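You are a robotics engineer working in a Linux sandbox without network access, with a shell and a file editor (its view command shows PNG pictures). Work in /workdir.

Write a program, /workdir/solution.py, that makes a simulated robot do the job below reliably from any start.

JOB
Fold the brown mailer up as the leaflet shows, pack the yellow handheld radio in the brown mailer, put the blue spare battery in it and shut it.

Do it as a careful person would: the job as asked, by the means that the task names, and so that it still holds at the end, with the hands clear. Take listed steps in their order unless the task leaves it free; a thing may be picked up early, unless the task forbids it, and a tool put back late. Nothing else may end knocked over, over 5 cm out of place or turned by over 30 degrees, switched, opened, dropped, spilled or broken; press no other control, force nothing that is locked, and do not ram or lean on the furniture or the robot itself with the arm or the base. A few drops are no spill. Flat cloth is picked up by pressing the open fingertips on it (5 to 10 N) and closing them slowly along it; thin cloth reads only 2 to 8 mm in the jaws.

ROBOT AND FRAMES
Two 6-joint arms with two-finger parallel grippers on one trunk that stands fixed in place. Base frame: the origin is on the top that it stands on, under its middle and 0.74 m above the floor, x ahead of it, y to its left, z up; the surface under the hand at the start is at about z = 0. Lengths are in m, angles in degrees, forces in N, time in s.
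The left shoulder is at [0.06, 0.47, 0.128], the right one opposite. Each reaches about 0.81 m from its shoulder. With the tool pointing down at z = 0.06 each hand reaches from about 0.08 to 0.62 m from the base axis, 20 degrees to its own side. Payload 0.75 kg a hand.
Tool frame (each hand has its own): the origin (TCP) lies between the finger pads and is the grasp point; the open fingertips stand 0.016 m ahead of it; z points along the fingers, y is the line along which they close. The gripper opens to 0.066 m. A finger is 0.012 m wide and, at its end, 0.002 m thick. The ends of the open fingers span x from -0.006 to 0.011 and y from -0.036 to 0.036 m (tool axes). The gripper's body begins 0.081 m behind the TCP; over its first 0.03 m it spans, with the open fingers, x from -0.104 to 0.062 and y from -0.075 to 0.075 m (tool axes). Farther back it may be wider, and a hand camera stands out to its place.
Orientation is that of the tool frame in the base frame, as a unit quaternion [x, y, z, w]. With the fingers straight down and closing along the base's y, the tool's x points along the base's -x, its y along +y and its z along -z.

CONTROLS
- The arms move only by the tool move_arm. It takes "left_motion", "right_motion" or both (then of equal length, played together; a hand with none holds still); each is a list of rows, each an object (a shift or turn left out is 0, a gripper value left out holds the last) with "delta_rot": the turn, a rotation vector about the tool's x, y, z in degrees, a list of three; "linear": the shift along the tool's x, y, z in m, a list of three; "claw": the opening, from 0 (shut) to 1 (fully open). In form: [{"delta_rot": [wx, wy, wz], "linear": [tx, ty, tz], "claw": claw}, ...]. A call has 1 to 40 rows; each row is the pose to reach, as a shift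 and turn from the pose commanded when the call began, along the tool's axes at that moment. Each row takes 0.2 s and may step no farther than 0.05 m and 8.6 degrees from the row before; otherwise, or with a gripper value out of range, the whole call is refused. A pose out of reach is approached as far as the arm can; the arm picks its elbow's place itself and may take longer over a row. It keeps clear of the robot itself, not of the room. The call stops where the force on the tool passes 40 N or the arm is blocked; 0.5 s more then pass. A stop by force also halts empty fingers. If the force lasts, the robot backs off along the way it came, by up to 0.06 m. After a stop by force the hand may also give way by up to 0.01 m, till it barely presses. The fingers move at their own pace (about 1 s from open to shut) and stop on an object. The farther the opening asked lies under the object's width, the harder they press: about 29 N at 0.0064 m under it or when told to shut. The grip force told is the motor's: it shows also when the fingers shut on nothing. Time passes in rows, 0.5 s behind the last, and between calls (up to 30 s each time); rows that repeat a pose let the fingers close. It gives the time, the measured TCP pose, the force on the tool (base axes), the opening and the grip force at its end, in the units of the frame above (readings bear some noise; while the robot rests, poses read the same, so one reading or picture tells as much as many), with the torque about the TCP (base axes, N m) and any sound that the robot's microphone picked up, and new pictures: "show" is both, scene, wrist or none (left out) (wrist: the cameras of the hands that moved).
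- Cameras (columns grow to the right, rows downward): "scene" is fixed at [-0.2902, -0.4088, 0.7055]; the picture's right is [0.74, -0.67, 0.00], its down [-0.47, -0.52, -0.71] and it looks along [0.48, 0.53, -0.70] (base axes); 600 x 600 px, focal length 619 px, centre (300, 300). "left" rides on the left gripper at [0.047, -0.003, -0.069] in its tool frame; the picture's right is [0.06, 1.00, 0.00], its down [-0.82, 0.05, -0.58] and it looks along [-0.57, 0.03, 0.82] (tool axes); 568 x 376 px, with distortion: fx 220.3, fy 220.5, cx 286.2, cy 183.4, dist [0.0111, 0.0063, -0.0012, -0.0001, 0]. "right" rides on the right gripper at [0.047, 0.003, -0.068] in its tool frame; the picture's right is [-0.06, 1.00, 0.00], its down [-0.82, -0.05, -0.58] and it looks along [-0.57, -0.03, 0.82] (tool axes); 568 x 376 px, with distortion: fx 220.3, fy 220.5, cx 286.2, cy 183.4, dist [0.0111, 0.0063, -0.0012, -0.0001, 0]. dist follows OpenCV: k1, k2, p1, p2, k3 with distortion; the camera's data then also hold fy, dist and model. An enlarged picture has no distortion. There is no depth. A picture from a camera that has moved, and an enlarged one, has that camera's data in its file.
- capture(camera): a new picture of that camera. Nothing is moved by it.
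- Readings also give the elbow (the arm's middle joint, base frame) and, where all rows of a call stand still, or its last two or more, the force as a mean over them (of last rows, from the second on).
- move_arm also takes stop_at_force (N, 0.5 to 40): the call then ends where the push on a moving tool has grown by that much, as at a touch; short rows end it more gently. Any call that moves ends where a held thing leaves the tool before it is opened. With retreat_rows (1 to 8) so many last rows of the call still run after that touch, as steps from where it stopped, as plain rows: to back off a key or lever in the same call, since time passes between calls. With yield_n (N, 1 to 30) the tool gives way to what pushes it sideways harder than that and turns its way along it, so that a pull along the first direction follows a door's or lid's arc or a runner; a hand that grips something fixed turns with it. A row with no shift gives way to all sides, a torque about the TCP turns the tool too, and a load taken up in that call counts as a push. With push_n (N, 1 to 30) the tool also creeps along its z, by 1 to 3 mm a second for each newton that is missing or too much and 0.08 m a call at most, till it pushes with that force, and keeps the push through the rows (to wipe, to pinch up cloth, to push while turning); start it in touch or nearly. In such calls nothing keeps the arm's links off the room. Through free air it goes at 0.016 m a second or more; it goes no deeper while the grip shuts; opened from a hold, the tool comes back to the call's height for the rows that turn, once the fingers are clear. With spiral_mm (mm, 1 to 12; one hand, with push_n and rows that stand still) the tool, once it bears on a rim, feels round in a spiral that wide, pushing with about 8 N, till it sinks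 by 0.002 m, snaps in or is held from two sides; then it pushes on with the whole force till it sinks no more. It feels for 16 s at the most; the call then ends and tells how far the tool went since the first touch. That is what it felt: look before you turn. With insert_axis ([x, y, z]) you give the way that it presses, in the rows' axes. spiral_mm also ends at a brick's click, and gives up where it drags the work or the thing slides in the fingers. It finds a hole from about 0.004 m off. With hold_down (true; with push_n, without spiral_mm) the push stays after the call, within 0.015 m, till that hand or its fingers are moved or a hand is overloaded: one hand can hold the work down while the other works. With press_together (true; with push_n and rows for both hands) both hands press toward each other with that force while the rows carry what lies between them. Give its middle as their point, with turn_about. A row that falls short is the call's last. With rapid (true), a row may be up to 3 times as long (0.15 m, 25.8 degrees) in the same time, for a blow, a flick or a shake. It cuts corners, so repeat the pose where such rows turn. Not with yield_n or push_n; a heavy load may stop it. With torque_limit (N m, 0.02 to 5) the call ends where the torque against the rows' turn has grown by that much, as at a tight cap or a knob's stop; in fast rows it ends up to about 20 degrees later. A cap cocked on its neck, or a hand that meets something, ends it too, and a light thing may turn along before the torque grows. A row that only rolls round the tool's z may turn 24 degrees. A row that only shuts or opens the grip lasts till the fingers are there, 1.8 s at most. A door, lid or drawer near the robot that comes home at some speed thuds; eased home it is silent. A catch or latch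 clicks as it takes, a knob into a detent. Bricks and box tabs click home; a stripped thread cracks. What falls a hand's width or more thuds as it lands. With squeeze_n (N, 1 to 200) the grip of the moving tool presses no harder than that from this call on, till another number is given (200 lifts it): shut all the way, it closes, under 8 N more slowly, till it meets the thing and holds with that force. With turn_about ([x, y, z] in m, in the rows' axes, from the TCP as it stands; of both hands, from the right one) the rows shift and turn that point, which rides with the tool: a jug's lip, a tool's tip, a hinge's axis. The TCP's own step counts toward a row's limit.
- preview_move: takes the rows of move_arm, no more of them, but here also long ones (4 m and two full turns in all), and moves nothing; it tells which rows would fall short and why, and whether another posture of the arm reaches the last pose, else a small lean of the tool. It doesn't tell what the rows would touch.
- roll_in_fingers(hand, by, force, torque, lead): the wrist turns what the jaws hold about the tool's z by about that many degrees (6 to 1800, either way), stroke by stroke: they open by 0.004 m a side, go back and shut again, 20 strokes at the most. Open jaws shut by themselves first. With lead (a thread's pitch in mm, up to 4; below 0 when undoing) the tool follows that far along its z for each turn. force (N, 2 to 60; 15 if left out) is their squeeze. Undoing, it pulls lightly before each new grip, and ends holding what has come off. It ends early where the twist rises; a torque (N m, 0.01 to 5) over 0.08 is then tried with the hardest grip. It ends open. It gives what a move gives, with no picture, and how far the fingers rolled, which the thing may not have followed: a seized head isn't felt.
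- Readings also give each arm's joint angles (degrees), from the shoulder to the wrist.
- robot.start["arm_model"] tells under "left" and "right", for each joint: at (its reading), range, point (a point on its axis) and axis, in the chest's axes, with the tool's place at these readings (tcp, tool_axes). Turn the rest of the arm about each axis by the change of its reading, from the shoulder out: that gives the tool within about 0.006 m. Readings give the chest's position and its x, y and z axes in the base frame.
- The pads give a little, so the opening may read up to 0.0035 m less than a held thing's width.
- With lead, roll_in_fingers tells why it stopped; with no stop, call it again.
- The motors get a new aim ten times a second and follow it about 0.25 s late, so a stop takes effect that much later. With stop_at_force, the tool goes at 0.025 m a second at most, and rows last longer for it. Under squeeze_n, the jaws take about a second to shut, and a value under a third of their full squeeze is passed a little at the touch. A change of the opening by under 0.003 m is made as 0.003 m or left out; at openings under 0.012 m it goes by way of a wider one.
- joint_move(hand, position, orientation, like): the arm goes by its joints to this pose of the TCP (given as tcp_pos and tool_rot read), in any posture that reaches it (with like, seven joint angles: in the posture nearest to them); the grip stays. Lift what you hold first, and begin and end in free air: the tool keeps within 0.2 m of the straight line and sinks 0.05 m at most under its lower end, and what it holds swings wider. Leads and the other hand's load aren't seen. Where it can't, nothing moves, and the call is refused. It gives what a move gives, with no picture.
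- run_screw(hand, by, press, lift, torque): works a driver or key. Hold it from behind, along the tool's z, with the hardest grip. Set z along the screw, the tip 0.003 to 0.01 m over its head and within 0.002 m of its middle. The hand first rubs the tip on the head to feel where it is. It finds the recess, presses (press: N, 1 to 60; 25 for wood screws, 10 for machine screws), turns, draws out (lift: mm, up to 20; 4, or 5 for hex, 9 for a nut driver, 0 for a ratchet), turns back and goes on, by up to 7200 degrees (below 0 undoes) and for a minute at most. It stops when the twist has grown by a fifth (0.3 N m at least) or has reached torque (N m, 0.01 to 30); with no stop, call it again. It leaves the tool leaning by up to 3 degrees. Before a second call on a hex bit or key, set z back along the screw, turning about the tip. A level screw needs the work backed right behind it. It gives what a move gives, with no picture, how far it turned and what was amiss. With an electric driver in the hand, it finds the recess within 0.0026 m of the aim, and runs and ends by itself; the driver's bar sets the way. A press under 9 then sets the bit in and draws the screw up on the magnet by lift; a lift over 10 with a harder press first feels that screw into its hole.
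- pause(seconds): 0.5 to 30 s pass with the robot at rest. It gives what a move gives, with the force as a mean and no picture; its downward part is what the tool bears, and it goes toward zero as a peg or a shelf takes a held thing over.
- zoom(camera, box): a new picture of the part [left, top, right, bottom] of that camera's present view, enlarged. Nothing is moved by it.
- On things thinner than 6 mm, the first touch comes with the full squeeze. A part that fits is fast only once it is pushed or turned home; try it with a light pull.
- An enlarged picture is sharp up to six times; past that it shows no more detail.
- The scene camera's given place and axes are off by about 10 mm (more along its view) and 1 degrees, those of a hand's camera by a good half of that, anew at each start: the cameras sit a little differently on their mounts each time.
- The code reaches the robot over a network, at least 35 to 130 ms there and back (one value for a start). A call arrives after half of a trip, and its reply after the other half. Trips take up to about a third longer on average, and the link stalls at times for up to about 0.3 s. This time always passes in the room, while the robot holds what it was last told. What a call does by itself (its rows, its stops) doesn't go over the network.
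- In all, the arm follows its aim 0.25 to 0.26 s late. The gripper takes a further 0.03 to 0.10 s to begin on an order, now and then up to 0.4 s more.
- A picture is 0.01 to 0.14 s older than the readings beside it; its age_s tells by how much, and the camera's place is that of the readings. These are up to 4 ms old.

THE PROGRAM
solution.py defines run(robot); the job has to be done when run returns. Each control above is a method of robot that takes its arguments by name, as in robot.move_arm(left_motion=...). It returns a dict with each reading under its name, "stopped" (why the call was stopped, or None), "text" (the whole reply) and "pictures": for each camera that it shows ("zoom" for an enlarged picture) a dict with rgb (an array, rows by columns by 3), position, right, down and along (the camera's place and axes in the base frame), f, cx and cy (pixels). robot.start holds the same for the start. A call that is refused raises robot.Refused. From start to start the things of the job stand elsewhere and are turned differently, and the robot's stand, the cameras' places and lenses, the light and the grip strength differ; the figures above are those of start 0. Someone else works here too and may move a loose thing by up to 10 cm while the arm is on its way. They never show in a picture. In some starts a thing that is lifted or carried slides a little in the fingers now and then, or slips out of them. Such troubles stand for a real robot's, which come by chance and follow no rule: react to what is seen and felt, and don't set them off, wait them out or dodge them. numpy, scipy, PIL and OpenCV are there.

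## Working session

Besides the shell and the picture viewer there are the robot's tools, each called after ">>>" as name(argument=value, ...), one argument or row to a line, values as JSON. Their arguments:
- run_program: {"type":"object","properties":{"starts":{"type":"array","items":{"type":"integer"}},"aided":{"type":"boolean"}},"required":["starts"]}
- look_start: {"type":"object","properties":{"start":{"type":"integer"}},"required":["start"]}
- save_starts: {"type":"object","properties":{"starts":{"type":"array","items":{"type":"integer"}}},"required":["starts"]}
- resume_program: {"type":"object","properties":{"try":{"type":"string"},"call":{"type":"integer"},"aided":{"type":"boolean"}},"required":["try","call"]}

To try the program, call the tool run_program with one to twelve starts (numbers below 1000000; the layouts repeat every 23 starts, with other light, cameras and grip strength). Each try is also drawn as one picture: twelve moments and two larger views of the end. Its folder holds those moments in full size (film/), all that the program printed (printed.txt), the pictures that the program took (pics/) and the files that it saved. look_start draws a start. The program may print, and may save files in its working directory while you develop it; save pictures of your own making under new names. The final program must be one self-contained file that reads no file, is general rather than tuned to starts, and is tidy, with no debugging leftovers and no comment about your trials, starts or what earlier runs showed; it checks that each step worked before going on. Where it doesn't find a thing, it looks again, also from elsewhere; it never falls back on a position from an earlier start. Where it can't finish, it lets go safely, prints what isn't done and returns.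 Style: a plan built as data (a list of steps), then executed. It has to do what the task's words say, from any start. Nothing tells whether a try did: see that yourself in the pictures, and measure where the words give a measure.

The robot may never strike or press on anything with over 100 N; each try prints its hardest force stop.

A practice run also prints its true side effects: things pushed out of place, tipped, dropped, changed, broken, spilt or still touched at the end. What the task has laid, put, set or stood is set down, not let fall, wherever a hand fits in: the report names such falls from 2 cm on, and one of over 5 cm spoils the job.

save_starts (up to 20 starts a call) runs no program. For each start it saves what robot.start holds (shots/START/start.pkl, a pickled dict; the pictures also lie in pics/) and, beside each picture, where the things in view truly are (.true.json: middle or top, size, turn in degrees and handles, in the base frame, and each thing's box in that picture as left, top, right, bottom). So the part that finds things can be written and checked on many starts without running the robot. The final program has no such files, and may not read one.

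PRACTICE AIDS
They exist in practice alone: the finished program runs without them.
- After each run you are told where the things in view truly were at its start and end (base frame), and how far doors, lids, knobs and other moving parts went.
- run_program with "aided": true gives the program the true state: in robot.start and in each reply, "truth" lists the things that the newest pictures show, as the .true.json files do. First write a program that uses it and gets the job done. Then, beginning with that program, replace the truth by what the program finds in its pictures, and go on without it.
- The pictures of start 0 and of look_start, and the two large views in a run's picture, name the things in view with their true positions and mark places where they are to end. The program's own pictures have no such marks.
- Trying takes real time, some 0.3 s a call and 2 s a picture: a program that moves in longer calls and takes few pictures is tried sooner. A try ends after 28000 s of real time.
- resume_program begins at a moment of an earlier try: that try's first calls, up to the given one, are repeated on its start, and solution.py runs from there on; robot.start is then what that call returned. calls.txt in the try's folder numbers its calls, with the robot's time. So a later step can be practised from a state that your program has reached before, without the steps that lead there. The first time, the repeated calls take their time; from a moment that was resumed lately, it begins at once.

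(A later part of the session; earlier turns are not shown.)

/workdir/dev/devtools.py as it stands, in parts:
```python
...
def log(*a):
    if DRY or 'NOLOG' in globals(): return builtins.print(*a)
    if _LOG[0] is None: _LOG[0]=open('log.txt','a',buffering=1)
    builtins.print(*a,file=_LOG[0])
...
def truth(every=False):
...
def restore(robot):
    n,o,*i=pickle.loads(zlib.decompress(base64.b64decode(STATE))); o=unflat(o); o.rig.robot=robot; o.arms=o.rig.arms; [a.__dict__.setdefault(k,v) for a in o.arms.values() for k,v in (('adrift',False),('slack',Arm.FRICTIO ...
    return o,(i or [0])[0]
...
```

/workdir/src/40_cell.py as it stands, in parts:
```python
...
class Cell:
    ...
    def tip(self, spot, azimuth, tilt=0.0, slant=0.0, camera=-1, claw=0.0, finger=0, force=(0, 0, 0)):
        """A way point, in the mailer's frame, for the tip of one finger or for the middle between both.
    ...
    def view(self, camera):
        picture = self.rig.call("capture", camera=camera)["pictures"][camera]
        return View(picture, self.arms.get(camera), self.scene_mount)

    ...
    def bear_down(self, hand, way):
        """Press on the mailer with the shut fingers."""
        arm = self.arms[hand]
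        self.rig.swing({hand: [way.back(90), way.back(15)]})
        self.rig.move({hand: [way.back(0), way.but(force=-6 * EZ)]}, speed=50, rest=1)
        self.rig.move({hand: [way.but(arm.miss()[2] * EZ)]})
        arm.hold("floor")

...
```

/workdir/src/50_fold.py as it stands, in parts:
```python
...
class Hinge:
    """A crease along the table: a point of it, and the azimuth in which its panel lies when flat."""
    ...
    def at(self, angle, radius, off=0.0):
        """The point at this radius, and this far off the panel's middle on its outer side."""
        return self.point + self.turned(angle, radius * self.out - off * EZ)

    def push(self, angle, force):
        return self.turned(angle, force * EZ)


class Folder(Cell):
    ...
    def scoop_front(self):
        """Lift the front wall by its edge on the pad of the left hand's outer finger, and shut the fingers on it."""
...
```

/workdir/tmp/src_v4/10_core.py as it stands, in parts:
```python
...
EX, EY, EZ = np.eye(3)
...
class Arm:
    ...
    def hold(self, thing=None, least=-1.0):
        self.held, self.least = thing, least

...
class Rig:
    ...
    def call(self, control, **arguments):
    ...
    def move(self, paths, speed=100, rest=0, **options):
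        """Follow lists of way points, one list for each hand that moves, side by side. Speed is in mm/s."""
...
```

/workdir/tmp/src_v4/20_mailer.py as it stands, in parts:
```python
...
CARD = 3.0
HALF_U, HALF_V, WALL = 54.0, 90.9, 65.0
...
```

```bash
cd /workdir && cat src/40_cell.py src/80_plan.py src/70_pack.py
```

```text
# ---------------------------------------------------------------- the work cell

class Cell:
    """The rig, what is known of the mailer, and the ways of looking at it and taking hold of it."""

    ZERO_SPREAD = (1.5, 0.6, 0.6, 3.5, 2.0, 4.0)
    MOUNT_SPREAD = (6, 6, 8, 0.5, 0.5, 0.5)
    SCENE_SPREAD = (7, 7, 12, 0.7, 0.7, 0.7)
    GAZES = ((0, 0, 330, 20, 10, 0), (0, 30, 260, 10, -15, -50), (30, 30, 250, 35, 15, 45),
             (-40, 110, 190, 0, -10, 30), (40, 100, 190, 30, 20, -30), (-40, 60, 190, 30, -20, 0))

    def __init__(self, robot):
        self.rig = Rig(robot)
        self.arms = self.rig.arms
        self.mailer = Mailer()
        self.scene_mount = np.zeros(6)
        self.agreement = 0.0
        self.fast = set()               # the panels that the side walls' tabs have made fast

    # Way points

    def tip(self, spot, azimuth, tilt=0.0, slant=0.0, camera=-1, claw=0.0, finger=0, force=(0, 0, 0)):
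        """A way point, in the mailer's frame, for the tip of one finger or for the middle between both.

        The fingers close along the azimuth; finger 1 is the one on that side, finger -1 the other. The wrist tilts
        toward the azimuth and slants to the left of it, and the camera is to its left (1) or right (-1).
        """
        R = self.mailer.R @ spin(azimuth * EZ) @ spin(tilt * EY) @ spin(-slant * EX) @ axes(-EZ, camera * EX)
        at = vec(0, camera * finger * (OPENING / 2 * claw + 1), TIP)
        return Way(self.mailer.at(*spot) - R @ at, R, claw, self.mailer.R @ np.asarray(force, float), at)

    def grip(self, spot, along, camera, claw=0.0, force=(0, 0, 0)):
        """A way point, in the mailer's frame, with the fingertips at a spot, pointing along, and the camera to one side."""
        R = self.mailer.R @ axes(along, np.cross(along, camera))
        return Way(self.mailer.at(*spot) - TIP * R[:, 2], R, claw, self.mailer.R @ np.asarray(force, float))

    def aside(self, hand):
        return Way(vec(270, 380 * SIDE[hand], 220), axes(-EZ, EY))

    def gaze(self, hand, target, distance, lean, pitch, yaw):
        """A way point from which the hand's camera sees the target above the fingers."""
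        R = spin(yaw * EZ) @ spin(-SIDE[hand] * lean * EX) @ spin(pitch * EY) @ axes(-EZ, EY)
        return Way(target - R @ (vec(47, 0, -69) + distance * vec(-sin(20), 0, cos(20))), R, claw=1)

    def post(self, hand):
        """A way point clear of the mailer on the hand's own side, looking at it."""
        side, mailer = SIDE[hand], self.mailer
        tall = [side * (y - mailer.place[1]) + 65 for _, y, z in mailer.corners() if z > 150]
        spot = mailer.R.T @ vec(max(0, 210 - mailer.place[0]), side * max([150] + tall), 170)
        return self.tip(spot, 180 - mailer.place[2], 0, -side * 12, -side, claw=1)

    # Looking

    def view(self, camera):
        picture = self.rig.call("capture", camera=camera)["pictures"][camera]
        return View(picture, self.arms.get(camera), self.scene_mount)

    def calibrate(self):
        """Find the blank, then both arms' joint zeros and the cameras' mounts from views of it."""
        rig, mailer = self.rig, self.mailer
        for hand in HANDS:
            rig.jump(hand, self.aside(hand))
        scene = self.view("scene")
        mailer.place[:] = search_blank([scene], range(-180, 180, 4))
        everything, all_views = loose(self.scene_mount, self.SCENE_SPREAD), [scene]
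        fit([scene], mailer, loose(mailer.place, (30, 30, 5)) + everything, (10, 8, 5, 3))
        place = mailer.place.copy()
        for hand, arm in self.arms.items():
            unknowns, views = loose(arm.zero, self.ZERO_SPREAD) + loose(arm.mount, self.MOUNT_SPREAD), []
            for dx, dy, distance, lean, pitch, yaw in self.GAZES:
                target = vec(max(place[0], 130) + 70 + dx, place[1] + SIDE[hand] * dy, 0)
                rig.move({hand: [self.gaze(hand, target, distance, lean, pitch, SIDE[hand] * yaw)]}, speed=150, rest=2)
                views.append(self.view(hand))
                if len(views) == 1:
                    mailer.place[:] = search_blank(views, place[2] + np.arange(-12, 13, 3))
                fit(views, mailer, loose(mailer.place, (12, 12, 1.5)) + unknowns,
                    (30, 30, 20, 12, 8, 4) if len(views) < 4 else (15, 8, 4), np.r_[place, np.zeros(12)])
            rig.swing({hand: [self.aside(hand)]})
            everything += unknowns
            all_views += views
            place = mailer.place.copy() if hand == "left" else place
        edges = fit(all_views, mailer, loose(mailer.place, (20, 20, 3)) + everything,
                    (25, 15, 8, 5, 3, 3), np.r_[place, np.zeros(30)])
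        self.agreement = min(agreement([each]) for each in edges)

    def calibrated(self):
        """Whether every view of the blank has agreed with the others."""
        return self.agreement > 0.3

    def look(self, *panels):
        """Measure the mailer's place, the folds that are still free to move, and the folds of these panels."""
        mailer = self.mailer
        views = [self.view(hand) for hand, arm in self.arms.items() if not arm.held] + [self.view("scene")]
        known = self.fast | {arm.held for arm in self.arms.values()}
        panels = [name for name in NAMES if name in (*panels, "front", "back", "lid") and name not in known]
        spreads = [10 if name in panels else 0.1 if name in self.fast else 1 for name in NAMES]
        unknowns = loose(mailer.place, (5, 5, 2)) + loose(mailer.folds, spreads)[1:]
        place, folds = mailer.place.copy(), mailer.folds.copy()
        for far in (False, True):
            if far:
                Outline(views, mailer).roam(panels)
            edges = fit(views, mailer, unknowns, (20, 12, 8, 4, 3))
            if Outline(views, mailer).search(panels):
                edges = fit(views, mailer, unknowns, (20, 12, 8, 4, 3))
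            if agreement(edges) > 0.18:
                return
            mailer.place[:], mailer.folds[:] = place, folds
        raise Failed("the mailer cannot be made out")

    def folded(self, least):
        """Whether each of these panels is seen to be folded at least so far."""
        self.look(*least)
        return all(self.mailer[name] >= angle for name, angle in least.items())

    def near(self, place, distance, turn):
        off = self.mailer.place - place
        return np.hypot(*off[:2]) < distance and abs(off[2]) < turn

    def placed(self, place):
        self.look()
        return self.near(place, 30, 18)

    # Taking hold and letting go

    def approach(self, ways):
        """Bring hands from free air to just short of these way points."""
        self.rig.swing({hand: [way.back(70), way.back(12)] for hand, way in ways.items()})

    def leave(self, hands, clear=70):
        """Draw hands back along their fingers."""
        self.rig.move({hand: [self.arms[hand].goal.back(0), self.arms[hand].goal.back(clear)] for hand in hands}, speed=200)

    def retire(self, *hands):
        """Let go and stand clear."""
        for hand in hands:
            self.release(hand)
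        self.rig.swing({hand: [self.post(hand)] for hand in hands}, rest=1)

    def bear_down(self, hand, way):
        """Press on the mailer with the shut fingers."""
        arm = self.arms[hand]
        self.rig.swing({hand: [way.back(90), way.back(15)]})
        self.rig.move({hand: [way.back(0), way.but(force=-6 * EZ)]}, speed=50, rest=1)
        self.rig.move({hand: [way.but(arm.miss()[2] * EZ)]})
        arm.hold("floor")

    def take(self, hand, panel, way_to, claw=0.5, thickness=CARD):
        """Look from just short of a panel, then pinch it at the way point that way_to gives."""
        if self.arms[hand].held == panel:
            return
        self.release(hand)
        self.rig.swing({hand: [way_to().back(100).but(claw=claw)]}, rest=1)
        self.look(panel)
        way = way_to().but(claw=claw, force=(0, 0, 0))
        self.rig.move({hand: [way.back(50)]}, speed=200)
        self.rig.move({hand: [way, way.but(claw=0)]}, speed=60, rest=3)
        self.pinched(hand, panel, thickness)

    def pinched(self, hand, thing, thickness=CARD):
        """Check by their opening that the shut fingers have this thing between them."""
        arm, least = self.arms[hand], max(1, thickness - 5)
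        if not least < arm.width < thickness + 3:
            raise Failed(f"the {hand} hand did not get the {thing}; its fingers stand {arm.width:.0f} mm apart")
        arm.hold(thing, least)

    def release(self, hand):
        arm = self.arms[hand]
        if arm.held:
            way = arm.goal.back(0)
            opened = way.but(claw=0.35 if arm.least > 0 else None)
            arm.hold()
            self.rig.move({hand: [way, opened, opened, opened.back(85)]}, speed=150)

    def slide(self, hand, goal):
        """Slide the mailer to a place with the hand that holds it."""
        if self.near(goal, 5, 2):
            return
        mailer, way, path = self.mailer, self.arms[hand].goal, []
        begin, origin, turned = mailer.place.copy(), mailer.at(0, 0, 0), mailer.R
        for share, bearing in ((0, 0), (0.25, 0), (0.5, 0), (0.75, 0), (1, 0), (1, 1)):
            mailer.place[:] = begin + share * (goal - begin)
            turn = mailer.R @ turned.T
            path.append(Way(mailer.at(0, 0, 0) + turn @ (way.p - origin), turn @ way.R, way.claw,
                            bearing * turn @ way.force, way.at))
        self.rig.move({hand: path}, speed=90)

    def withdraw(self):
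        """From wherever the hands are: open them on the card, draw them out and raise them. A load stays in its hand."""
        self.rig.halt()
        for hand, arm in sorted(self.arms.items(), key=lambda entry: bool(entry[1].held)):
            if arm.held not in LOADS:
                arm.hold()
            way = arm.goal.but(claw=None if arm.held else max(0.35, arm.goal.claw))
            try:
                self.rig.move({hand: [way, way, way.back(70)]})
            except Failed:
                self.rig.halt()
        for hand, arm in self.arms.items():
            out = arm.goal.p[:2] - arm.points[0, :2]
            spot = arm.points[0, :2] + unit(out) * np.clip(np.linalg.norm(out), 260, 420)
            self.rig.swing({hand: [Way(vec(*spot, 240), axes(-EZ, arm.goal.R[:, 1]))]})

    def recover(self):
        """Get the hands clear and see afresh how the mailer lies."""
        self.withdraw()
        x, y, _ = self.mailer.place
        free = [hand for hand, arm in self.arms.items() if not arm.held]
        targets = {hand: vec(max(x, 150) + 50, SIDE[hand] * max(SIDE[hand] * y + 30, -80), 50) for hand in free}
        self.rig.swing({hand: [self.gaze(hand, target, 300, 20, 0, 0)] for hand, target in targets.items()}, rest=2)
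        self.look()
        self.retire(*free)


# ---------------------------------------------------------------- the plan

# Where the mailer is slid for each stage, so that both hands reach their parts of it: x, y and turn of its floor.
FOR_FRONT, FOR_LID, FOR_BACK = vec(145, 150, -26), vec(155, 145, -42), vec(165, 180, -15)
FOR_FIRST_EAR, FOR_EARS = vec(215, 138, 0), vec(220, 128, -15)
FOR_RIGHT_SIDE, FOR_LEFT_SIDE = vec(220, 138, -10), vec(225, 15, 12)
FOR_FLAPS, FOR_PACKING = vec(185, 0, 0), vec(200, 5, 70)

# Each step names a method of Packer with its arguments, and another that tells whether it has worked.
Step = namedtuple("Step", "name action check")
PLAN = [
    Step("find the blank", ("calibrate",), ("calibrated",)),
    Step("lay the blank ready", ("drag", FOR_FRONT), ("placed", FOR_FRONT)),
    Step("raise the front wall", ("raise_front",), ("folded", {"front": 74})),
    Step("lift the lid", ("lift_lid", FOR_LID), ("lid_lifted",)),
    Step("raise the back wall", ("raise_back", FOR_BACK), ("folded", {"back": 60})),
    Step("fold the right front ear in", ("fold_front_ear", "right", FOR_FIRST_EAR), ("folded", {"right front ear": 74})),
    Step("fold the right back ear in", ("fold_back_ear", "right", FOR_EARS), ("folded", {"right back ear": 74})),
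    Step("fold the left front ear in", ("fold_front_ear", "left", FOR_EARS), ("folded", {"left front ear": 74})),
    Step("fold the left back ear in", ("fold_back_ear", "left", FOR_EARS), ("folded", {"left back ear": 74})),
    Step("lift the right side", ("lift_side", "right", FOR_RIGHT_SIDE), ("folded", {"right outer": 20, "right spine": -20})),
    Step("roll the right side over", ("roll_side", "right"), ("rolled", "right")),
    Step("lock the right side", ("lock_side", "right"), ("locked", "right")),
    Step("lift the left side", ("lift_side", "left", FOR_LEFT_SIDE), ("folded", {"left outer": 20, "left spine": -20})),
    Step("roll the left side over", ("roll_side", "left"), ("rolled", "left")),
    Step("lock the left side", ("lock_side", "left"), ("locked", "left")),
    Step("fold the left wing in", ("fold_wing", "left", FOR_FLAPS), ("folded", {"left wing": 78})),
    Step("fold the right wing in", ("fold_wing", "right", FOR_FLAPS), ("folded", {"right wing": 78})),
    Step("fold the tuck flap", ("fold_tuck", FOR_FLAPS), ("folded", {"tuck": 28})),
    Step("turn the box for packing", ("set_box", FOR_PACKING), ("placed", FOR_PACKING)),
    Step("pack the radio", ("pack", RADIO), ("packed", RADIO)),
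    Step("put the spare battery in", ("pack", BATTERY), ("packed", BATTERY)),
    Step("bring the lid over", ("tip_lid",), ("folded", {"lid": -5, "tuck": 0})),
    Step("shut the mailer", ("shut_lid",), ("folded", {"lid": 84, "tuck": 0})),
]
ATTEMPTS = 4


def carry_out(packer, step):
    """Try a step till its check holds. After a failure the hands are got clear and the mailer is looked at afresh."""
    do = lambda method, *arguments: getattr(packer, method)(*arguments)
    for attempt in range(ATTEMPTS):
        try:
            if attempt:
                packer.recover()
                if do(*step.check):
                    return True
            do(*step.action)
            if do(*step.check):
                return True
            raise Failed("it is not seen to have worked")
        except Failed as failure:
            print(f"Trouble with the step '{step.name}': {failure}.")
    return False


def run(robot):
    packer, left = Packer(robot), list(PLAN)
    while left and carry_out(packer, left[0]):
        left.pop(0)
    try:
        packer.finish()
    except Failed as failure:
        print(f"The hands could not be brought clear: {failure}.")
    print("Not done: " + "; ".join(step.name for step in left) + "." if left else "The mailer is folded, packed and shut.")


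# ---------------------------------------------------------------- packing

class Packer(Closer):
    """The moves that lay things in the box with the right hand, each on the one before."""

    LOOKOUTS = ((150, -240), (250, -200), (120, -130), (60, -300), (260, -340))
    ELBOW_Y = -542

    def __init__(self, robot):
        super().__init__(robot)
        self.stack = {}                 # the things in the box and their places, from the floor up
        self.source = None              # the way point at which the load was picked up
        self.stilt = 0.0                # how far the fingertips are above the load's underside
        self.lean = 0                   # how far the hand leans on the load
        self.ahead = 1                  # 1 if the load's head points the way of the camera, else -1

    def astride(self, place, z, lean, claw=None, weight=0.0):
        """The fingertips at this height on both sides of a thing, the hand leaning away from the right shoulder."""
        R = axes(-EZ, heading(place[2] % 180 + 90)) @ spin(lean * EY)
        return Way(vec(*place[:2], z) - TIP * R[:, 2], R, claw, -weight * EZ)

    def least_lean(self, place, z):
        """How far the hand must lean there for the elbow to stay off the wall on the robot's right."""
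        arm = self.arms["right"]
        for lean in (0, 10, 20, 30):
            if arm.chain(arm.posture(self.astride(place, z, lean)))[2][2, 1] > self.ELBOW_Y:
                return lean
        raise Failed("there is no room for the right arm")

    def over_box(self, u, v, z, lean, claw=None):
        return self.astride(np.r_[self.mailer.at(u, v, 0)[:2], self.mailer.place[2] - 90], z, lean, claw)

    def level(self):
        return CARD + sum(item.size[2] for item in self.stack)

    def sight(self, item, spot, z, reach):
        """The place of a thing and the height that it lies on, as seen from above a spot, or None."""
        self.rig.swing({"right": [self.astride(spot, z, self.least_lean(spot, z), 1)]}, rest=2)
        view = self.view("right")
        place = item.find(view, BOARD, spot, reach)
        if place is None:
            return None
        floor = 0.0 if item.on_table(view, place) else BOARD
        place = item.find(view, floor, place, 15)
        return None if place is None else (place, floor)

    def seek(self, item):
        """Look for a thing from one place after another, then close in on it till it lies still under the hand."""
        for spot in self.LOOKOUTS:
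            seen = self.sight(item, (*spot, -90), 230, 190)
            for height in (120, 55, 55, 55):
                if seen is None:
                    break
                before, floor = seen
                seen = self.sight(item, before, floor + height, 120)
                if seen and height < 100 and np.hypot(*(seen[0] - before)[:2]) < 8:
                    return seen
        raise Failed(f"the {item.name} is nowhere to be seen")

    def pick(self, item):
        rig, arm = self.rig, self.arms["right"]
        place, floor = self.seek(item)
        self.lean = lean = self.least_lean(place, 95)
        z = floor + item.size[2] - 12 + lean / 8
        rig.move({"right": [self.astride(place, z + 22, lean, 1)]}, rest=1)
        rig.settle(["right"])
        rig.move({"right": [self.astride(place, z, lean, claw) for claw in (1, 0.5)]}, speed=50, rest=3)
        self.pinched("right", item.name, item.size[1])
        self.source, self.stilt = arm.goal, arm.point(arm.goal.at)[2] - floor
        self.ahead = np.sign(heading(place[2]) @ arm.goal.R[:, 0])
        rig.move({"right": [self.astride(place, 85 + self.stilt, lean)]}, speed=150)

    def set_down(self, way, weight=3):
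        """Lower the load on to what is under it and open the fingers just enough."""
        rig, arm = self.rig, self.arms["right"]
        rig.move({"right": [way.but(8 * EZ), way.but(force=-weight * EZ)]}, speed=50, rest=2)
        if arm.miss()[2] > 10:
            raise Failed(f"the {arm.held} has met something on its way down")
        opened = way.but(claw=(arm.width + 6) / OPENING)
        arm.hold()
        rig.move({"right": [opened, opened, opened.but(40 * EZ)]})

    def pack(self, item):
        rig, mailer = self.rig, self.mailer
        rig.swing({"left": [self.aside("left")]})
        if not self.arms["right"].held:
            self.pick(item)
        v = self.ahead * item.head / 2
        for place in self.stack.values():
            v = mailer.local(vec(*place[:2], 0))[1]
        path = [self.over_box(u, v, self.stilt + z, self.lean) for u, z in ((-110, 85), (-8, 85), (0, 72))]
        rig.move({"right": path}, speed=150, rest=1)
        rig.settle(["right"])
        self.set_down(self.over_box(0, v, self.level() + self.stilt, self.lean))

    def packed(self, item):
        """Whether a thing is seen lying in the box, clear of where the lid's flaps go in."""
        mailer, rig = self.mailer, self.rig
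        if self.arms["right"].held:
            return False
        rig.move({"right": [self.over_box(-15, 0, 115, 0, 1)]}, speed=150, rest=2)
        place = item.find(self.view("right"), self.level(), mailer.place, 70)
        rig.move({"right": [self.over_box(-110, 0, 130, 0)]}, speed=200)
        if place is None:
            return False
        length, width = item.size[:2] / 2
        corners = item.laid(place, 0, np.array([(a, b) for a in (-length, length + item.head) for b in (-width, width)]))
        if any(abs(u) > HALF_U - 8 or abs(v) > WING_V - 2 for u, v, _ in map(mailer.local, corners)):
            return False
        self.stack[item] = place
        return True

    def finish(self):
        """Put back what is still held and bring both hands clear."""
        self.withdraw()
        if self.arms["right"].held:
            self.rig.swing({"right": [self.source.but(60 * EZ)]})
            self.set_down(self.source)
        self.rig.swing({hand: [self.aside(hand)] for hand in HANDS}, rest=1)
```

```bash
cd /workdir && ls dev runs/061_start5 && cat dev/sum.sh && cat dev/build.py && awk '/^== 2 /,/^== 3 /' runs/061_start5/log.txt | cut -c1-260
```

```text
dev:
a1.py
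a2.py
a3.py
a4.py
build.py
devtools.py
dry.py
e1.py
e10.py
e11.py
e12.py
e13.py
e14.py
e15.py
e16.py
e17.py
e2.py
e20.py
e21.py
e22.py
e23.py
e24.py
e25.py
e26.py
e27.py
e28.py
e3.py
e30.py
e31.py
e4.py
e40.py
e41.py
e42.py
e43.py
e44.py
e45.py
e5.py
e6.py
e7.py
e8.py
e9.py
jfit.py
jfit2.py
kin.py
lib0.py
log.sh
mk.sh
montage.py
plot.py
probe.py
reach.py
rect.py
sum.sh
t_find.py
tile.py
top.py
veval.py
vis0.py

runs/061_start5:
calls.txt
ck_0.pkl
ck_1.pkl
ck_10.pkl
ck_2.pkl
ck_3.pkl
ck_4.pkl
ck_5.pkl
ck_6.pkl
ck_7.pkl
ck_8.pkl
ck_9.pkl
film
film.png
joints.pkl
log.txt
looks.pkl
pics
printed.txt
solution.py
#!/bin/bash
for d in /workdir/runs/$1_start*; do echo "--- ${d##*/}"; grep -h '^##\|^== end\|^calib' $d/log.txt | cut -c1-${2:-260} | uniq -c | sed 's/^ *1 //'; grep -A12 Traceback $d/printed.txt | tail -4; done
#!/usr/bin/env python3
"""build.py [final] [exp.py] [checkpoint.pkl] [stop=N]"""
import sys,glob,base64,zlib,pickle
src=''.join(open(f).read() for f in sorted(glob.glob('/workdir/src/[0-8]*.py')))
A=sys.argv[1:]
if 'final' not in A:
    src+=open('/workdir/dev/devtools.py').read()+'\nSTATE=None\n'
    for a in A:
        if a.endswith('.pkl'):
            raw=open(a,'rb').read(); print('resume: try',a.split('/')[-2],'call',pickle.loads(raw)[0])
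            src+='\nSTATE=%r\n'%base64.b64encode(zlib.compress(raw)).decode()
        if a.startswith('stop='): src+='\nSTOP=%s\n'%a[5:]
        if a.endswith('.py'): src+=open(a).read()
compile(src,'solution.py','exec')
open('/workdir/solution.py','w').write(src)
== 2 raise the front wall call 37 t 68 > 
38 bear_down<scoop_front~ r[40,-12,17]e[-2,-2,0]F[1,-7,1]w0 > 
39 bear_down<scoop_front r[38,-5,4]e[2,0,1]F[3,-8,9]w0 > mai[140,147,2,-23,0]
40 bear_down<scoop_front r[38,-5,4]e[2,0,0]F[1,-4,16]w0 > 
41 approach<crack~ l[-130,23,13]e[-1,-2,0]F[-1,-1,1]w66 > 
43 crack<scoop_front l[-119,27,1]e[0,2,0]F[-18,7,9]w66 r[38,-5,4]e[2,0,0]F[6,-7,16]w0 > 
44 crack<scoop_front l[-96,30,40]e[10,5,-1]F[-1,0,-1]w66 > mai[142,147,2,-24,0] front=7
45 scoop_front<raise_front l[-132,25,34]e[2,0,0]F[1,-4,1]w66 r[39,-5,4]e[3,0,0]F[3,-4,17]w0 > 
46 scoop_front<raise_front l[-63,26,25]e[-2,1,0]F[-6,3,1]w20 > front=72
47 lean_front<scoop_front l[-56,26,26]e[2,1,1]F[3,-3,0]w2 > front=78
48 release<scoop_front r[72,-28,76]e[1,2,-1]F[-1,8,0]w0 > 
49 raise_front~ r[321,-436,207]e[-1,1,3]F[2,2,2]w0 > 
50 raise_front l[-59,26,47]e[1,1,2]F[0,0,-1]w2 > back=5 mai[139,151,13,-23,8] front=72
51 raise_front l[-18,27,20]e[-4,2,-2]F[-6,3,8]w16 > back=0 mai[161,142,2,-23,0] front=135
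53 raise_front l[-54,27,27]e[1,2,1]F[1,-1,2]w13 > mai[147,150,2,-22,0] front=79
54 lean_front<raise_front l[-54,28,26]e[1,3,0]F[1,1,2]w2 > mai[143,151,2,-23,0] front=87
56 LOOK run<_run_code [143. 147. -23.]->[147. 153. -23.] back=-0 lid=1 6:6/282:514 > 
== 3 lift the lid call 56 t 108 > 
```

```bash
cd /workdir && for s in 5 6 13 15 20 22 1 2 7 8 9 10; do echo -n "061_$s: "; grep -o 'front=[0-9-]*' <(sed 's/.*> //' runs/061_start$s/log.txt) | sed 's/front=//' | head -60 | tr '\n' ' '; echo; done; for s in 4 12 16; do echo -n "060_$s: "; grep -o 'front=[0-9-]*' <(sed 's/.*> //' runs/060_start$s/log.txt) | sed 's/front=//' | head -60| tr '\n' ' '; echo; done
```

```text
061_5: 7 72 78 72 135 79 87 84 79 76 86 84 79 77 86 88 87 79 77 85 86 79 81 79 73 73 
061_6: 7 71 77 71 133 77 87 84 77 74 86 84 77 75 86 88 87 77 75 86 86 77 79 77 77 
061_13: 30 8 71 76 73 137 79 87 84 79 77 86 84 79 85 88 87 80 76 85 85 80 78 78 
061_15: 6 58 74 76 72 135 79 88 84 79 84 86 79 75 86 88 87 79 77 86 79 77 86 86 79 78 
061_20: 30 8 72 78 72 135 78 87 84 78 76 86 78 86 88 88 79 76 86 86 79 81 79 81 79 81 79 79 
061_22: 8 73 78 73 135 78 87 84 78 75 86 78 80 87 89 89 87 78 76 85 85 79 78 
061_1: 10 73 76 72 135 78 87 84 78 86 84 78 76 86 88 88 86 88 79 76 85 85 79 78 
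061_2: 6 62 74 72 136 79 87 84 79 86 84 79 83 86 89 88 79 77 85 79 77 86 79 77 86 79 77 85 85 79 
061_7: 29 9 72 78 73 135 78 87 84 78 76 86 78 76 86 88 88 79 76 86 86 79 81 79 78 
061_8: 26 7 50 68 36 74 79 72 136 79 87 84 79 86 84 79 84 86 88 88 86 80 77 85 80 86 86 80 79 
061_9: 25 6 72 77 72 135 78 87 84 78 74 85 78 74 85 88 87 78 76 85 78 76 86 86 78 80 78 80 78 80 78 80 78 78 
061_10: 8 72 77 66 134 78 87 84 78 76 86 84 78 81 86 88 87 79 76 85 86 79 81 79 78 
060_4: 20 3 38 40 18 73 79 138 140 94 84 82 79 86 84 82 78 85 88 87 82 85 85 82 88 89 91 90 89 
060_12: 3 26 7 35 16 66 75 77 138 95 85 82 79 86 84 82 80 86 88 87 82 85 85 82 88 89 91 90 89 
060_16: 6 32 10 40 44 20 70 78 139 92 90 83 80 86 82 85 87 89 88 82 79 86 86 82 88 89 91 90 89 
```

```bash
cd /workdir && awk '/^== 9 /,/^== 11 /' runs/061_start5/log.txt | cut -c1-250 | head -75; cat dev/devtools.py
```

```text
== 9 lift the right side call 159 t 288 > back=71 bat[74,-238,19,-96,0] mai[217,123,2,-15,0] front=86 Lbe=86 Lfe=86 lid=-50 Rbe=86 Rfe=98 tuck=1 rad[174,-246,21,-89,0]
160 slide<bring r[-56,-47,32]e[1,0,0]F[1,-5,12]w2 > back=69 mai[218,135,2,-12,0]
161 release<retire r[-63,-77,111]e[0,-1,-1]F[-1,7,-1]w23 > front=79
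162 retire<lift_side~ l[-27,147,170]e[-1,-1,0]F[2,-3,1]w66 r[27,-150,170]e[1,-2,0]F[0,5,1]w66 > 
165 LOOK lift_side [220. 138. -10.]->[221. 136. -12.] front=77 back=69 lid=-50 278:408/269:412/360:541 > 
166 bear_down<lift_side~ l[1,45,20]e[1,2,1]F[0,-1,1]w0 > 
167 bear_down<lift_side l[0,43,4]e[0,1,0]F[0,3,14]w0 > 
168 bear_down<lift_side l[0,43,4]e[0,1,0]F[2,1,15]w0 > 
169 approach<crack~ r[1,-237,13]e[1,-2,0]F[0,2,2]w66 > 
172 crack<lift_side r[0,-226,2]e[0,-1,1]F[0,-16,3]w66 l[0,44,4]e[0,2,0]F[0,6,15]w0 > 
173 crack<lift_side r[0,-201,53]e[0,1,-1]F[0,-10,2]w66 > Rinner=33 Rtop=18
174 lift_side r[1,-218,7]e[1,2,2]F[0,-6,0]w66 > Rinner=11 Rtop=4
175 lift_side r[0,-102,118]e[0,-1,-4]F[1,-7,0]w66 > Rinner=25 Router=68 Rtop=14
176 lift_side r[-2,-211,125]e[-2,0,0]F[0,5,0]w66 > Rinner=12 Router=29 Rtop=5
177 release<lift_side l[-2,51,88]e[-2,0,-1]F[0,1,-3]w0 > 
180 LOOK run<_run_code [221. 135. -12.]->[222. 137. -12.] front=77 back=69 lid=-50 Router=28 Rtop=15 114:186/208:271/278:514 OUTLINE+609 > 
== 10 roll the right side over call 180 t 317 > 
181 take<stand_back~ l[50,87,133]e[-1,-1,-1]F[-4,2,-2]w30 > 
184 LOOK take<stand_back [222. 137. -12.]->[222. 137. -12.] front=77 back=69 lid=-50 Lbe=82 107:250/225:273/283:513 OUTLINE+756 > 
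185 take<stand_back l[44,88,85]e[1,1,0]F[0,0,1]w30 > 
186 take<stand_back l[35,90,33]e[0,2,-2]F[1,0,3]w2 > Lbe=89
187 stand_back<roll_side l[29,89,29]e[0,2,-1]F[4,-2,1]w2 > back=80
188 start_roll<roll_side r[0,-220,52]e[0,2,1]F[0,0,0]w0 > 
189 roll<start_roll r[-1,-82,85]e[-1,0,1]F[-1,-7,1]w0 > mai[216,138,2,-13,0] Lbe=91 Rbe=97 Rinner=17 Router=91 Rtop=10
190 stand_back<start_roll l[24,91,24]e[0,3,-1]F[3,-2,2]w2 > back=91 Rbe=90
191 roll<start_roll r[-3,-73,84]e[-3,3,3]F[0,5,5]w28 > mai[215,141,2,-14,0] Rinner=29 Rtop=21
193 LOOK start_roll<roll_side [222. 137. -12.]->[219. 144. -14.] front=78 back=92 lid=-51 68:149/232:451 > 
194 roll<start_roll r[5,-72,68]e[5,-2,-1]F[1,-5,9]w28 > Rinner=32 Router=89 Rtop=73
195 roll<start_roll r[3,-74,52]e[3,-4,-9]F[2,-2,4]w28 > Rfe=89 Rinner=77 Rtop=70
196 roll<roll_side r[-1,-61,11]e[-1,0,-1]F[1,-7,0]w32 > Lbe=93 Rinner=93 Rtop=66
197 roll_side r[-2,-89,14]e[-2,-1,-4]F[-1,8,-2]w8 > Rinner=113
198 roll_side r[-3,-89,5]e[-3,-1,-1]F[1,-2,18]w9 > front=81 Rinner=117 Rtop=63
199 roll_side r[-3,-89,5]e[-3,-1,-1]F[1,-6,1]w20 > Rinner=113 Rtop=61
200 roll_side r[-4,-89,5]e[-4,-2,-1]F[-1,-1,18]w9 > Rinner=118
201 roll_side r[-3,-88,4]e[-3,-1,-2]F[0,-4,3]w20 > Rinner=114
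202 roll_side r[-4,-90,5]e[-4,-2,-1]F[0,1,27]w9 > Rinner=118
203 roll_side r[-4,-87,4]e[-4,0,-2]F[0,3,3]w20 > Rinner=113
204 roll_side r[-4,-88,97]e[-4,0,2]F[0,-1,-2]w33 > mai[217,137,2,-11,0] Lbe=89 Rbe=88 Rinner=71 Router=51 Rtop=38
205 release<retire l[6,80,107]e[1,-1,-1]F[0,0,-2]w23 > back=73 front=79 Lbe=86 Rbe=86
206 retire<roll_side~ l[-38,144,171]e[-2,-1,1]F[3,-2,0]w65 r[44,-169,170]e[1,2,0]F[2,6,1]w66 > 
209 LOOK rolled [219. 144. -14.]->[220. 139. -11.] front=77 back=72 lid=-50 Router=52 Rtop=50 Rinner=82 253:405/251:377/228:418 OUTLINE+1279 > 
## Trouble with the step 'roll the right side over': it is not seen to have worked.
212 withdraw<recover l[-36,166,240]e[-1,0,0]F[0,0,-2]w65 > 
213 withdraw<recover r[36,-180,238]e[0,1,0]F[0,-1,-3]w66 > 
214 withdraw<recover~ l[-7,150,223]e[-2,1,-1]F[-2,1,-3]w65 > 
215 withdraw<recover~ r[32,-213,224]e[0,1,0]F[-1,-6,-3]w66 > 
216 recover~ l[-24,95,235]e[0,1,0]F[3,-1,3]w65 r[20,-124,234]e[2,1,-1]F[-1,-6,-3]w66 > 
219 LOOK recover [220. 139. -11.]->[220. 139. -11.] front=77 back=72 lid=-50 264:410/219:369/223:421 > 
220 retire<recover~ l[-30,148,170]e[-1,0,0]F[3,-2,2]w65 r[31,-146,169]e[2,1,-1]F[0,1,2]w66 > 
223 LOOK rolled [220. 139. -11.]->[220. 139. -11.] front=77 back=72 lid=-50 Router=52 Rtop=45 Rinner=64 275:419/264:392/230:407 > 
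224 take<stand_back~ l[43,88,133]e[1,0,0]F[-3,3,-2]w29 > 
227 LOOK take<stand_back [220. 139. -11.]->[220. 139. -11.] front=77 back=72 lid=-50 Lbe=83 105:245/258:390/232:406 > 
228 take<stand_back l[39,87,85]e[2,0,2]F[0,-1,2]w29 > 
229 take<stand_back l[32,87,33]e[-1,-1,0]F[1,-1,5]w2 > Lbe=89
230 stand_back<roll_side l[28,88,30]e[-1,0,0]F[3,-3,1]w2 > back=80
231 approach<restart_roll~ r[-5,-139,36]e[0,-1,-1]F[0,-3,0]w66 > 
232 restart_roll<roll_side r[-2,-93,48]e[-2,0,-1]F[-1,-6,0]w66 > mai[211,144,2,-16,1] Lbe=94 Rbe=88 Router=85
233 stand_back<restart_roll l[24,89,25]e[1,2,0]F[2,-2,2]w2 > back=91 mai[211,146,2,-17,0] Lbe=96
235 LOOK restart_roll<roll_side [220. 139. -11.]->[214. 148. -15.] front=76 back=87 lid=-48 64:237/117:435 > 
236 roll<restart_roll r[-3,-85,73]e[-3,-1,0]F[-2,4,5]w8 > mai[205,154,2,-22,0] Lbe=101 Rinner=74 Router=87 Rtop=48
237 roll<restart_roll r[-3,-82,70]e[-3,1,1]F[0,-7,28]w12 > Rbe=90 Rfe=93 Rinner=71 Router=90 Rtop=70
   !! 238 ['stopped in row 6 (right hand): the force on the tool passed its limit at 40 N (the readings are from after the stop); the commanded pose is now the me']
238 roll<roll_side r[-6,-56,63]e[-6,6,51]F[-1,7,1]w41 > mai[208,169,2,-26,0] Lbe=106 Rfe=87 Rinner=78 Router=82 Rtop=42
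## Trouble with the step 'roll the right side over': a move was stopped: stopped in row 6 (right hand): the force on the tool passed its limit at 40 N (the readings are from after the stop); the commanded pose is now the measured one.
241 withdraw<recover r[-6,-90,127]e[0,0,-1]F[-1,0,-2]w38 > Rbe=87 Rinner=71 Router=51 Rtop=39
242 withdraw<recover l[16,92,93]e[1,1,0]F[0,1,-3]w23 > back=71 Lbe=86
243 withdraw<recover~ l[13,91,225]e[2,0,1]F[-1,1,-2]w23 > 
244 withdraw<recover~ r[-2,-215,225]e[-1,2,1]F[-1,6,2]w38 > 
245 recover~ l[-30,93,235]e[1,1,0]F[2,-3,1]w66 r[31,-132,235]e[1,0,0]F[0,-6,-3]w66 > 
248 LOOK recover [214. 148. -15.]->[210. 170. -26.] front=77 back=70 lid=-50 168:328/201:350/196:367 OUTLINE+886 > 
249 retire<recover~ l[-64,135,170]e[1,0,0]F[3,-2,1]w66 r[66,-135,169]e[1,0,-1]F[1,-2,0]w66 > 
252 LOOK rolled [210. 170. -26.]->[210. 170. -26.] front=77 back=71 lid=-50 Router=53 Rtop=59 Rinner=63 235:370/233:376/175:348 > 
253 take<stand_back~ l[46,89,132]e[0,2,-1]F[-4,2,-1]w30 > 
256 LOOK take<stand_back [210. 170. -26.]->[211. 170. -26.] front=77 back=71 lid=-51 Lbe=83 118:250/237:376/172:352 > 
257 take<stand_back l[41,88,83]e[1,1,0]F[1,0,2]w30 > 

# ---- development only
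import pickle, base64, zlib, time, builtins, inspect, sys
np.set_printoptions(precision=0,suppress=True,linewidth=250)
_LOG=[None]; DRY=False
def log(*a):
    if DRY or 'NOLOG' in globals(): return builtins.print(*a)
    if _LOG[0] is None: _LOG[0]=open('log.txt','a',buffering=1)
    builtins.print(*a,file=_LOG[0])
def print(*a):
    log('##',*a)
    if not DRY: builtins.print(*a)
class Dev:
    n=0; t=0; T={}; cell=None; pics=0; looks=[]; joints=[]; last={}; reply=None
_call=Rig.call
def _devcall(self,control,**a):
    r=_call(self,control,**a); Dev.n+=1; Dev.t=r.get('time_s',Dev.t)
    if 'left_tcp_pos' in r: Dev.reply=r
    if control=='capture': Dev.pics+=1
    if control in('move_arm','joint_move') and not DRY:
        for h,x in self.arms.items():
            if h+'_motion' in a or a.get('hand')==h:
                Dev.joints.append(dict(n=Dev.n,h=h,who=who(('move','swing','<module>','<lambda>','w','play','call','command')),control=control,rapid=a.get('rapid'),aim=x.aim.copy(),q=x.q.copy(),goal=x.goal_q.copy(),sag=x.sag(x.q),lean=x.lean.copy(),trim=x.trim.copy(),
                    force=x.goal.force.copy(),held=x.held,F=r[h+'_contact_force'],T=r[h+'_ft_torque'],rows=a.get(h+'_motion',[])[-3:]))
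    for t in r.get('truth',[]) or []:
        t['n']=Dev.n; Dev.T[t['name'].replace('brown mailer ','')]=t
    extra=[l[:150] for l in r['text'].split('\n') if l and not l.startswith(('time_s','left_','right_','chest','left joints','right joints','stops so far'))]
    if extra and control in('move_arm','joint_move'): log('   !!',Dev.n,extra)
    return r
Rig.call=_devcall
def short(k): return k.replace('left ','L').replace('right ','R').replace(' wall','').replace(' flap','').replace('lid wing','wing').replace('back ear','be').replace('front ear','fe').replace('wall ','').replace('spine','top')
def truth(every=False):
    o=[]
    for k,t in sorted(Dev.T.items()):
        if 'now' in t: v=round(t['now']); s=f"{short(k)}={v}"; ch=abs(v-Dev.last.get(k,0))>=2
        elif k in('brown mailer','yellow handheld radio','blue spare battery'):
            v=np.array([*(1e3*np.array(t['centre'])),t['yaw']+90*(k[1]=='r'),t['tilt']]).round(); s=k.split()[-1][:3]+str(v.astype(int).tolist()).replace(' ',''); ch=np.abs(v-Dev.last.get(k,v+9)).max()>=2
        else: continue
        if ch or (every and np.any(v)): o.append(s); Dev.last[k]=v
    return ' '.join(o)
def who(skip=('move','swing','<module>','<lambda>','w','carry_out','look','folded','_look')):
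    f=sys._getframe(2); o=[]
    while f and len(o)<2:
        if f.f_code.co_name not in skip: o.append(f.f_code.co_name)
        f=f.f_back
    return '<'.join(o).replace('<run','')
def state(hs):
    c=Dev.cell; o=''
    for h in hs:
        a=c.arms[h]; F=c.mailer.R.T@np.array(Dev.reply[h+'_contact_force']); i=lambda v:','.join(str(int(round(x))) for x in v)
        o+=f" {h[0]}[{i(c.mailer.local(a.point(a.goal.at)))}]e[{i(c.mailer.R.T@a.miss())}]F[{i(F)}]w{a.width:.0f}"
    return o
def logged(name):
    g=getattr(Rig,name)
    def w(self,paths,*a,**k):
        try: return g(self,paths,*a,**k)
        finally:
            if not DRY and Dev.reply: log(f"{Dev.n} {who()}{'~'*(name=='swing')}{state(paths)} > {truth()}")
    setattr(Rig,name,w)
logged('move'); logged('swing')
_view=Cell.view; VIEWS=[]
def view(self,camera):
    v=_view(self,camera); VIEWS.append((Dev.n,camera,v.lens,v.camera())); return v
Cell.view=view
_fit=fit; _E=[]
def fit(*a,**k): _E[:]=_fit(*a,**k); return list(_E)
_search=Outline.search; _S=['']
def search(self,panels):
    b=self.best; r=_search(self,panels); _S[0]=f" OUTLINE+{self.best-b:.0f}" if r else ''; _S.append(panels); del _S[1:-1]; return r
Outline.search=search
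_lk=Cell.look
def _look(self,*panels):
    m=self.mailer; was=m.place.copy(),m.folds.copy(); VIEWS.clear(); _lk(self,*panels); P=_S[-1]
    log(f"{Dev.n} LOOK {who()} {was[0]}->{m.place}",' '.join(f"{short(n)}={m[n]:.0f}" for n in P),'/'.join(f"{e.agreeing().sum()}:{e.expected}" for e in _E)+_S[0],'>',truth())
    Dev.looks.append(dict(n=Dev.n,who=who(),views=list(VIEWS),was=was,now=(m.place.copy(),m.folds.copy()),panels=P,fast=set(self.fast),held={h:a.held for h,a in self.arms.items()},truth={k:dict(t) for k,t in Dev.T.items()}))
Cell.look=_look
_find=Item.find
def find(self,view,floor,middle,reach):
    r=_find(self,view,floor,middle,reach); log(f"{Dev.n} FIND {self.name} {floor} {r} {self.score:.2f} > {truth()}")
    Dev.looks.append(dict(n=Dev.n,who='find',views=VIEWS[-1:],args=(self.name,floor,np.array(middle),reach),now=r,truth={k:dict(t) for k,t in Dev.T.items()})); return r
Item.find=find
def flat(o):
    if isinstance(o,Item): return '@item:'+o.name
    if type(o).__module__==Rig.__module__: return ('@obj',type(o).__name__,flat(o.__dict__))
    if isinstance(o,dict): return {flat(k):flat(v) for k,v in o.items()}
    if isinstance(o,list): return [flat(v) for v in o]
    return o
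def unflat(o):
    if isinstance(o,str) and o.startswith('@item:'): return globals()[o[6:].upper()]
    if isinstance(o,tuple) and len(o)==3 and isinstance(o[0],str) and o[0]=='@obj':
        x=object.__new__(globals()[o[1]]); x.__dict__.update(unflat(o[2])); return x
    if isinstance(o,dict): return {unflat(k):unflat(v) for k,v in o.items()}
    if isinstance(o,list): return [unflat(v) for v in o]
    return o
def checkpoint(index,obj):
    rig=obj.rig; rb=rig.robot; rig.robot=None
    open(f'ck_{index}.pkl','wb').write(pickle.dumps((Dev.n,flat(obj),index))); rig.robot=rb
_co=carry_out
def carry_out(c,step):
    i=[s.name for s in PLAN].index(step.name)
    if not DRY: checkpoint(i,c)
    log(f"== {i} {step.name} call {Dev.n} t {Dev.t:.0f} > {truth(True) if i in(5,9,15,19) else ''}")
    if i>=STOP: return False
    r=_co(c,step)
    if i==0: log('calib',c.mailer.place,'/'.join(f"{e.agreeing().sum()}:{e.expected}" for e in _E),*[a.zero.round(1).tolist() for a in c.arms.values()])
    return r
def restore(robot):
    n,o,*i=pickle.loads(zlib.decompress(base64.b64decode(STATE))); o=unflat(o); o.rig.robot=robot; o.arms=o.rig.arms; [a.__dict__.setdefault(k,v) for a in o.arms.values() for k,v in (('adrift',False),('slack',Arm.FRICTION))]; Dev.n=n; Dev.cell=o
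    return o,(i or [0])[0]
_P=Packer; STOP=99
def run(robot):
    if STATE: c,i=restore(robot)
    else: c,i=_P(robot),0
    Dev.cell=c; left=PLAN[i:]
    try:
        while left and carry_out(c,left[0]): left.pop(0)
        if not DRY: log('== end call',Dev.n,'t',Dev.t,truth(True))
        if STOP==99: c.finish()
        print('LEFT',len(left))
    finally:
        if not DRY: pickle.dump(Dev.looks,open('looks.pkl','wb')); pickle.dump(Dev.joints,open('joints.pkl','wb'))
```

```bash
cd /workdir && cp -r src tmp/src_v5 && cat > dev/e50.py <<'EOF'

def run(robot):
    c,i=restore(robot); rig,m=c.rig,c.mailer
    c.scoop_front()
    c.bear_down("right", c.tip((130,-55,CARD+0.5),-60,15,force=-14*EZ))
    hinge=Hinge(-HALF_U,30,180)
    def pusher(angle,r,tilt,claw,force=0,weight=0):
        return c.tip(hinge.at(angle,r,2.5),180,tilt,0,-1,claw,1,hinge.push(angle,force)-weight*EZ)
    c.arms["left"].hold()
    rig.move({"left":[pusher(80,24,10,0.2,2),pusher(80,50,5,0.5,2),pusher(100,52,0,0.6,3),pusher(120,53,-10,0.6,3),pusher(135,54,-15,0.6,3)]},speed=70,rest=1)
    for a,w in ((138,5),(141,10),(144,15),(147,20),(150,25),(153,30)):
        rig.move({"left":[pusher(a,54,-15,0.6,2,w)]},speed=50,rest=3)
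        log(truth(True))
    rig.call("pause",seconds=5)
    c.view("scene");c.view("left")
    rig.move({"left":[pusher(a,54,t,0.6) for a,t in((135,-15),(110,-5),(85,0),(65,0))]},rest=3)
    log(truth(True))
    rig.call("pause",seconds=10)
    log(truth(True))
EOF
python3 dev/build.py dev/e50.py runs/061_start5/ck_2.pkl
```

```text
resume: try 061_start5 call 37
```

>>> resume_program(
  try="061_start5",
  call=37,
  aided=true,
)

```text
start 5: the program ran to its end; ended at 121 s after 25 calls; force stops 0; side effects: parcel lid is still touched; picture: runs/062_start5/film.png
truly, at the start (base frame, m): brown mailer middle [0.139, 0.123, 0.002], turned -98.0 degrees; yellow handheld radio middle [0.174, -0.246, 0.021], turned -89.0 degrees; brown mailer inside top [0.143, 0.122, 0.003], turned -98.0 degrees; blue spare battery middle [0.074, -0.238, 0.019], turned -96.0 degrees; brown mailer lid middle [0.309, 0.099, 0.002], turned to -0.0 degrees (shut 90.0, open 0.0); brown mailer tuck flap middle [0.389, 0.088, 0.002], turned to -0.0 degrees (shut 90.0, open 0.0); brown mailer right lid wing middle [0.294, -0.004, 0.002], turned to 0.0 degrees (shut 90.0, open 0.0); brown mailer left lid wing middle [0.323, 0.201, 0.002], turned to 0.0 degrees (shut 90.0, open 0.0); brown mailer back wall middle [0.225, 0.111, 0.002], turned to -0.0 degrees (shut 90.0, open 0.0); brown mailer right back ear middle [0.208, 0.001, 0.002], turned to 0.0 degrees (shut 90.0, open 0.0); brown mailer left back ear middle [0.238, 0.221, 0.002], turned to 0.0 degrees (shut 90.0, open 0.0); mailer leaflet middle [0.581, 0.078, 0.133], turned -95.0 degrees; brown mailer right outer wall middle [0.122, 0.0, 0.002], turned to -0.0 degrees (shut 90.0, open 0.0); brown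 mailer left outer wall middle [0.156, 0.245, 0.002], turned to -0.0 degrees (shut 90.0, open 0.0); black job board middle [0.119, -0.24, 0.012], turned -92.0 degrees; brown mailer right wall top middle [0.117, -0.035, 0.002], turned to 0.0 degrees (shut 90.0, open 0.0)
truly, at the end (base frame, m): brown mailer middle [0.146, 0.152, 0.002], turned -115.0 degrees; yellow handheld radio middle [0.174, -0.246, 0.021], turned -89.0 degrees; brown mailer inside top [0.15, 0.15, 0.003], turned -115.0 degrees; blue spare battery middle [0.074, -0.238, 0.019], turned -96.0 degrees; brown mailer front wall middle [0.1, 0.174, 0.034], turned to 94.3 degrees (shut 90.0, open 0.0); brown mailer right lid wing middle [0.258, -0.015, 0.002], turned to 0.3 degrees (shut 90.0, open 0.0); brown mailer lid middle [0.302, 0.079, 0.002], turned to 0.1 degrees (shut 90.0, open 0.0); brown mailer right back ear middle [0.176, 0.015, 0.002], turned to 0.3 degrees (shut 90.0, open 0.0); brown mailer back wall middle [0.225, 0.115, 0.002], turned to 0.1 degrees (shut 90.0, open 0.0); brown mailer left front ear middle [0.132, 0.276, 0.034], turned to -36.5 degrees (shut 90.0, open 0.0); brown mailer right front ear middle [0.042, 0.083, 0.034], turned to -36.5 degrees (shut 90.0, open 0.0); brown mailer tuck flap middle [0.375, 0.044, 0.002], turned to 0.2 degrees (shut 90.0, open 0.0); brown mailer left outer wall middle [0.199, 0.264, 0.002], turned to 0.0 degrees (shut 90.0, open 0.0); brown mailer right outer wall middle [0.094, 0.04, 0.002], turned to 0.0 degrees (shut 90.0, open 0.0); brown mailer left wall top middle [0.214, 0.296, 0.002], turned to 0.1 degrees (shut 90.0, open 0.0); brown mailer right wall top middle [0.079, 0.008, 0.002], turned to 0.8 degrees (shut 90.0, open 0.0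)
truly, parts that move: brown mailer lid turns from 90 (shut) to 0 (open) degrees: -0 at the start, -0 to 0.2 on the way, 0.1 at the end; brown mailer tuck flap turns from 90 (shut) to 0 (open) degrees: -0 at the start, -0 to 0.2 on the way, 0.2 at the end; brown mailer right lid wing turns from 90 (shut) to 0 (open) degrees: 0 at the start, 0 to 0.3 on the way, 0.3 at the end; brown mailer left lid wing turns from 90 (shut) to 0 (open) degrees: 0 at the start, 0 to 0.1 on the way, 0.1 at the end; brown mailer back wall turns from 90 (shut) to 0 (open) degrees: -0 at the start, -0.1 to 3.7 on the way, 0.1 at the end; brown mailer right back ear turns from 90 (shut) to 0 (open) degrees: 0 at the start, -0.1 to 0.3 on the way, 0.3 at the end; brown mailer left back ear turns from 90 (shut) to 0 (open) degrees: 0 at the start, 0 to 0.2 on the way, 0.2 at the end; brown mailer right outer wall turns from 90 (shut) to 0 (open) degrees: -0 at the start, -0 to 0.3 on the way, 0 at the end
```

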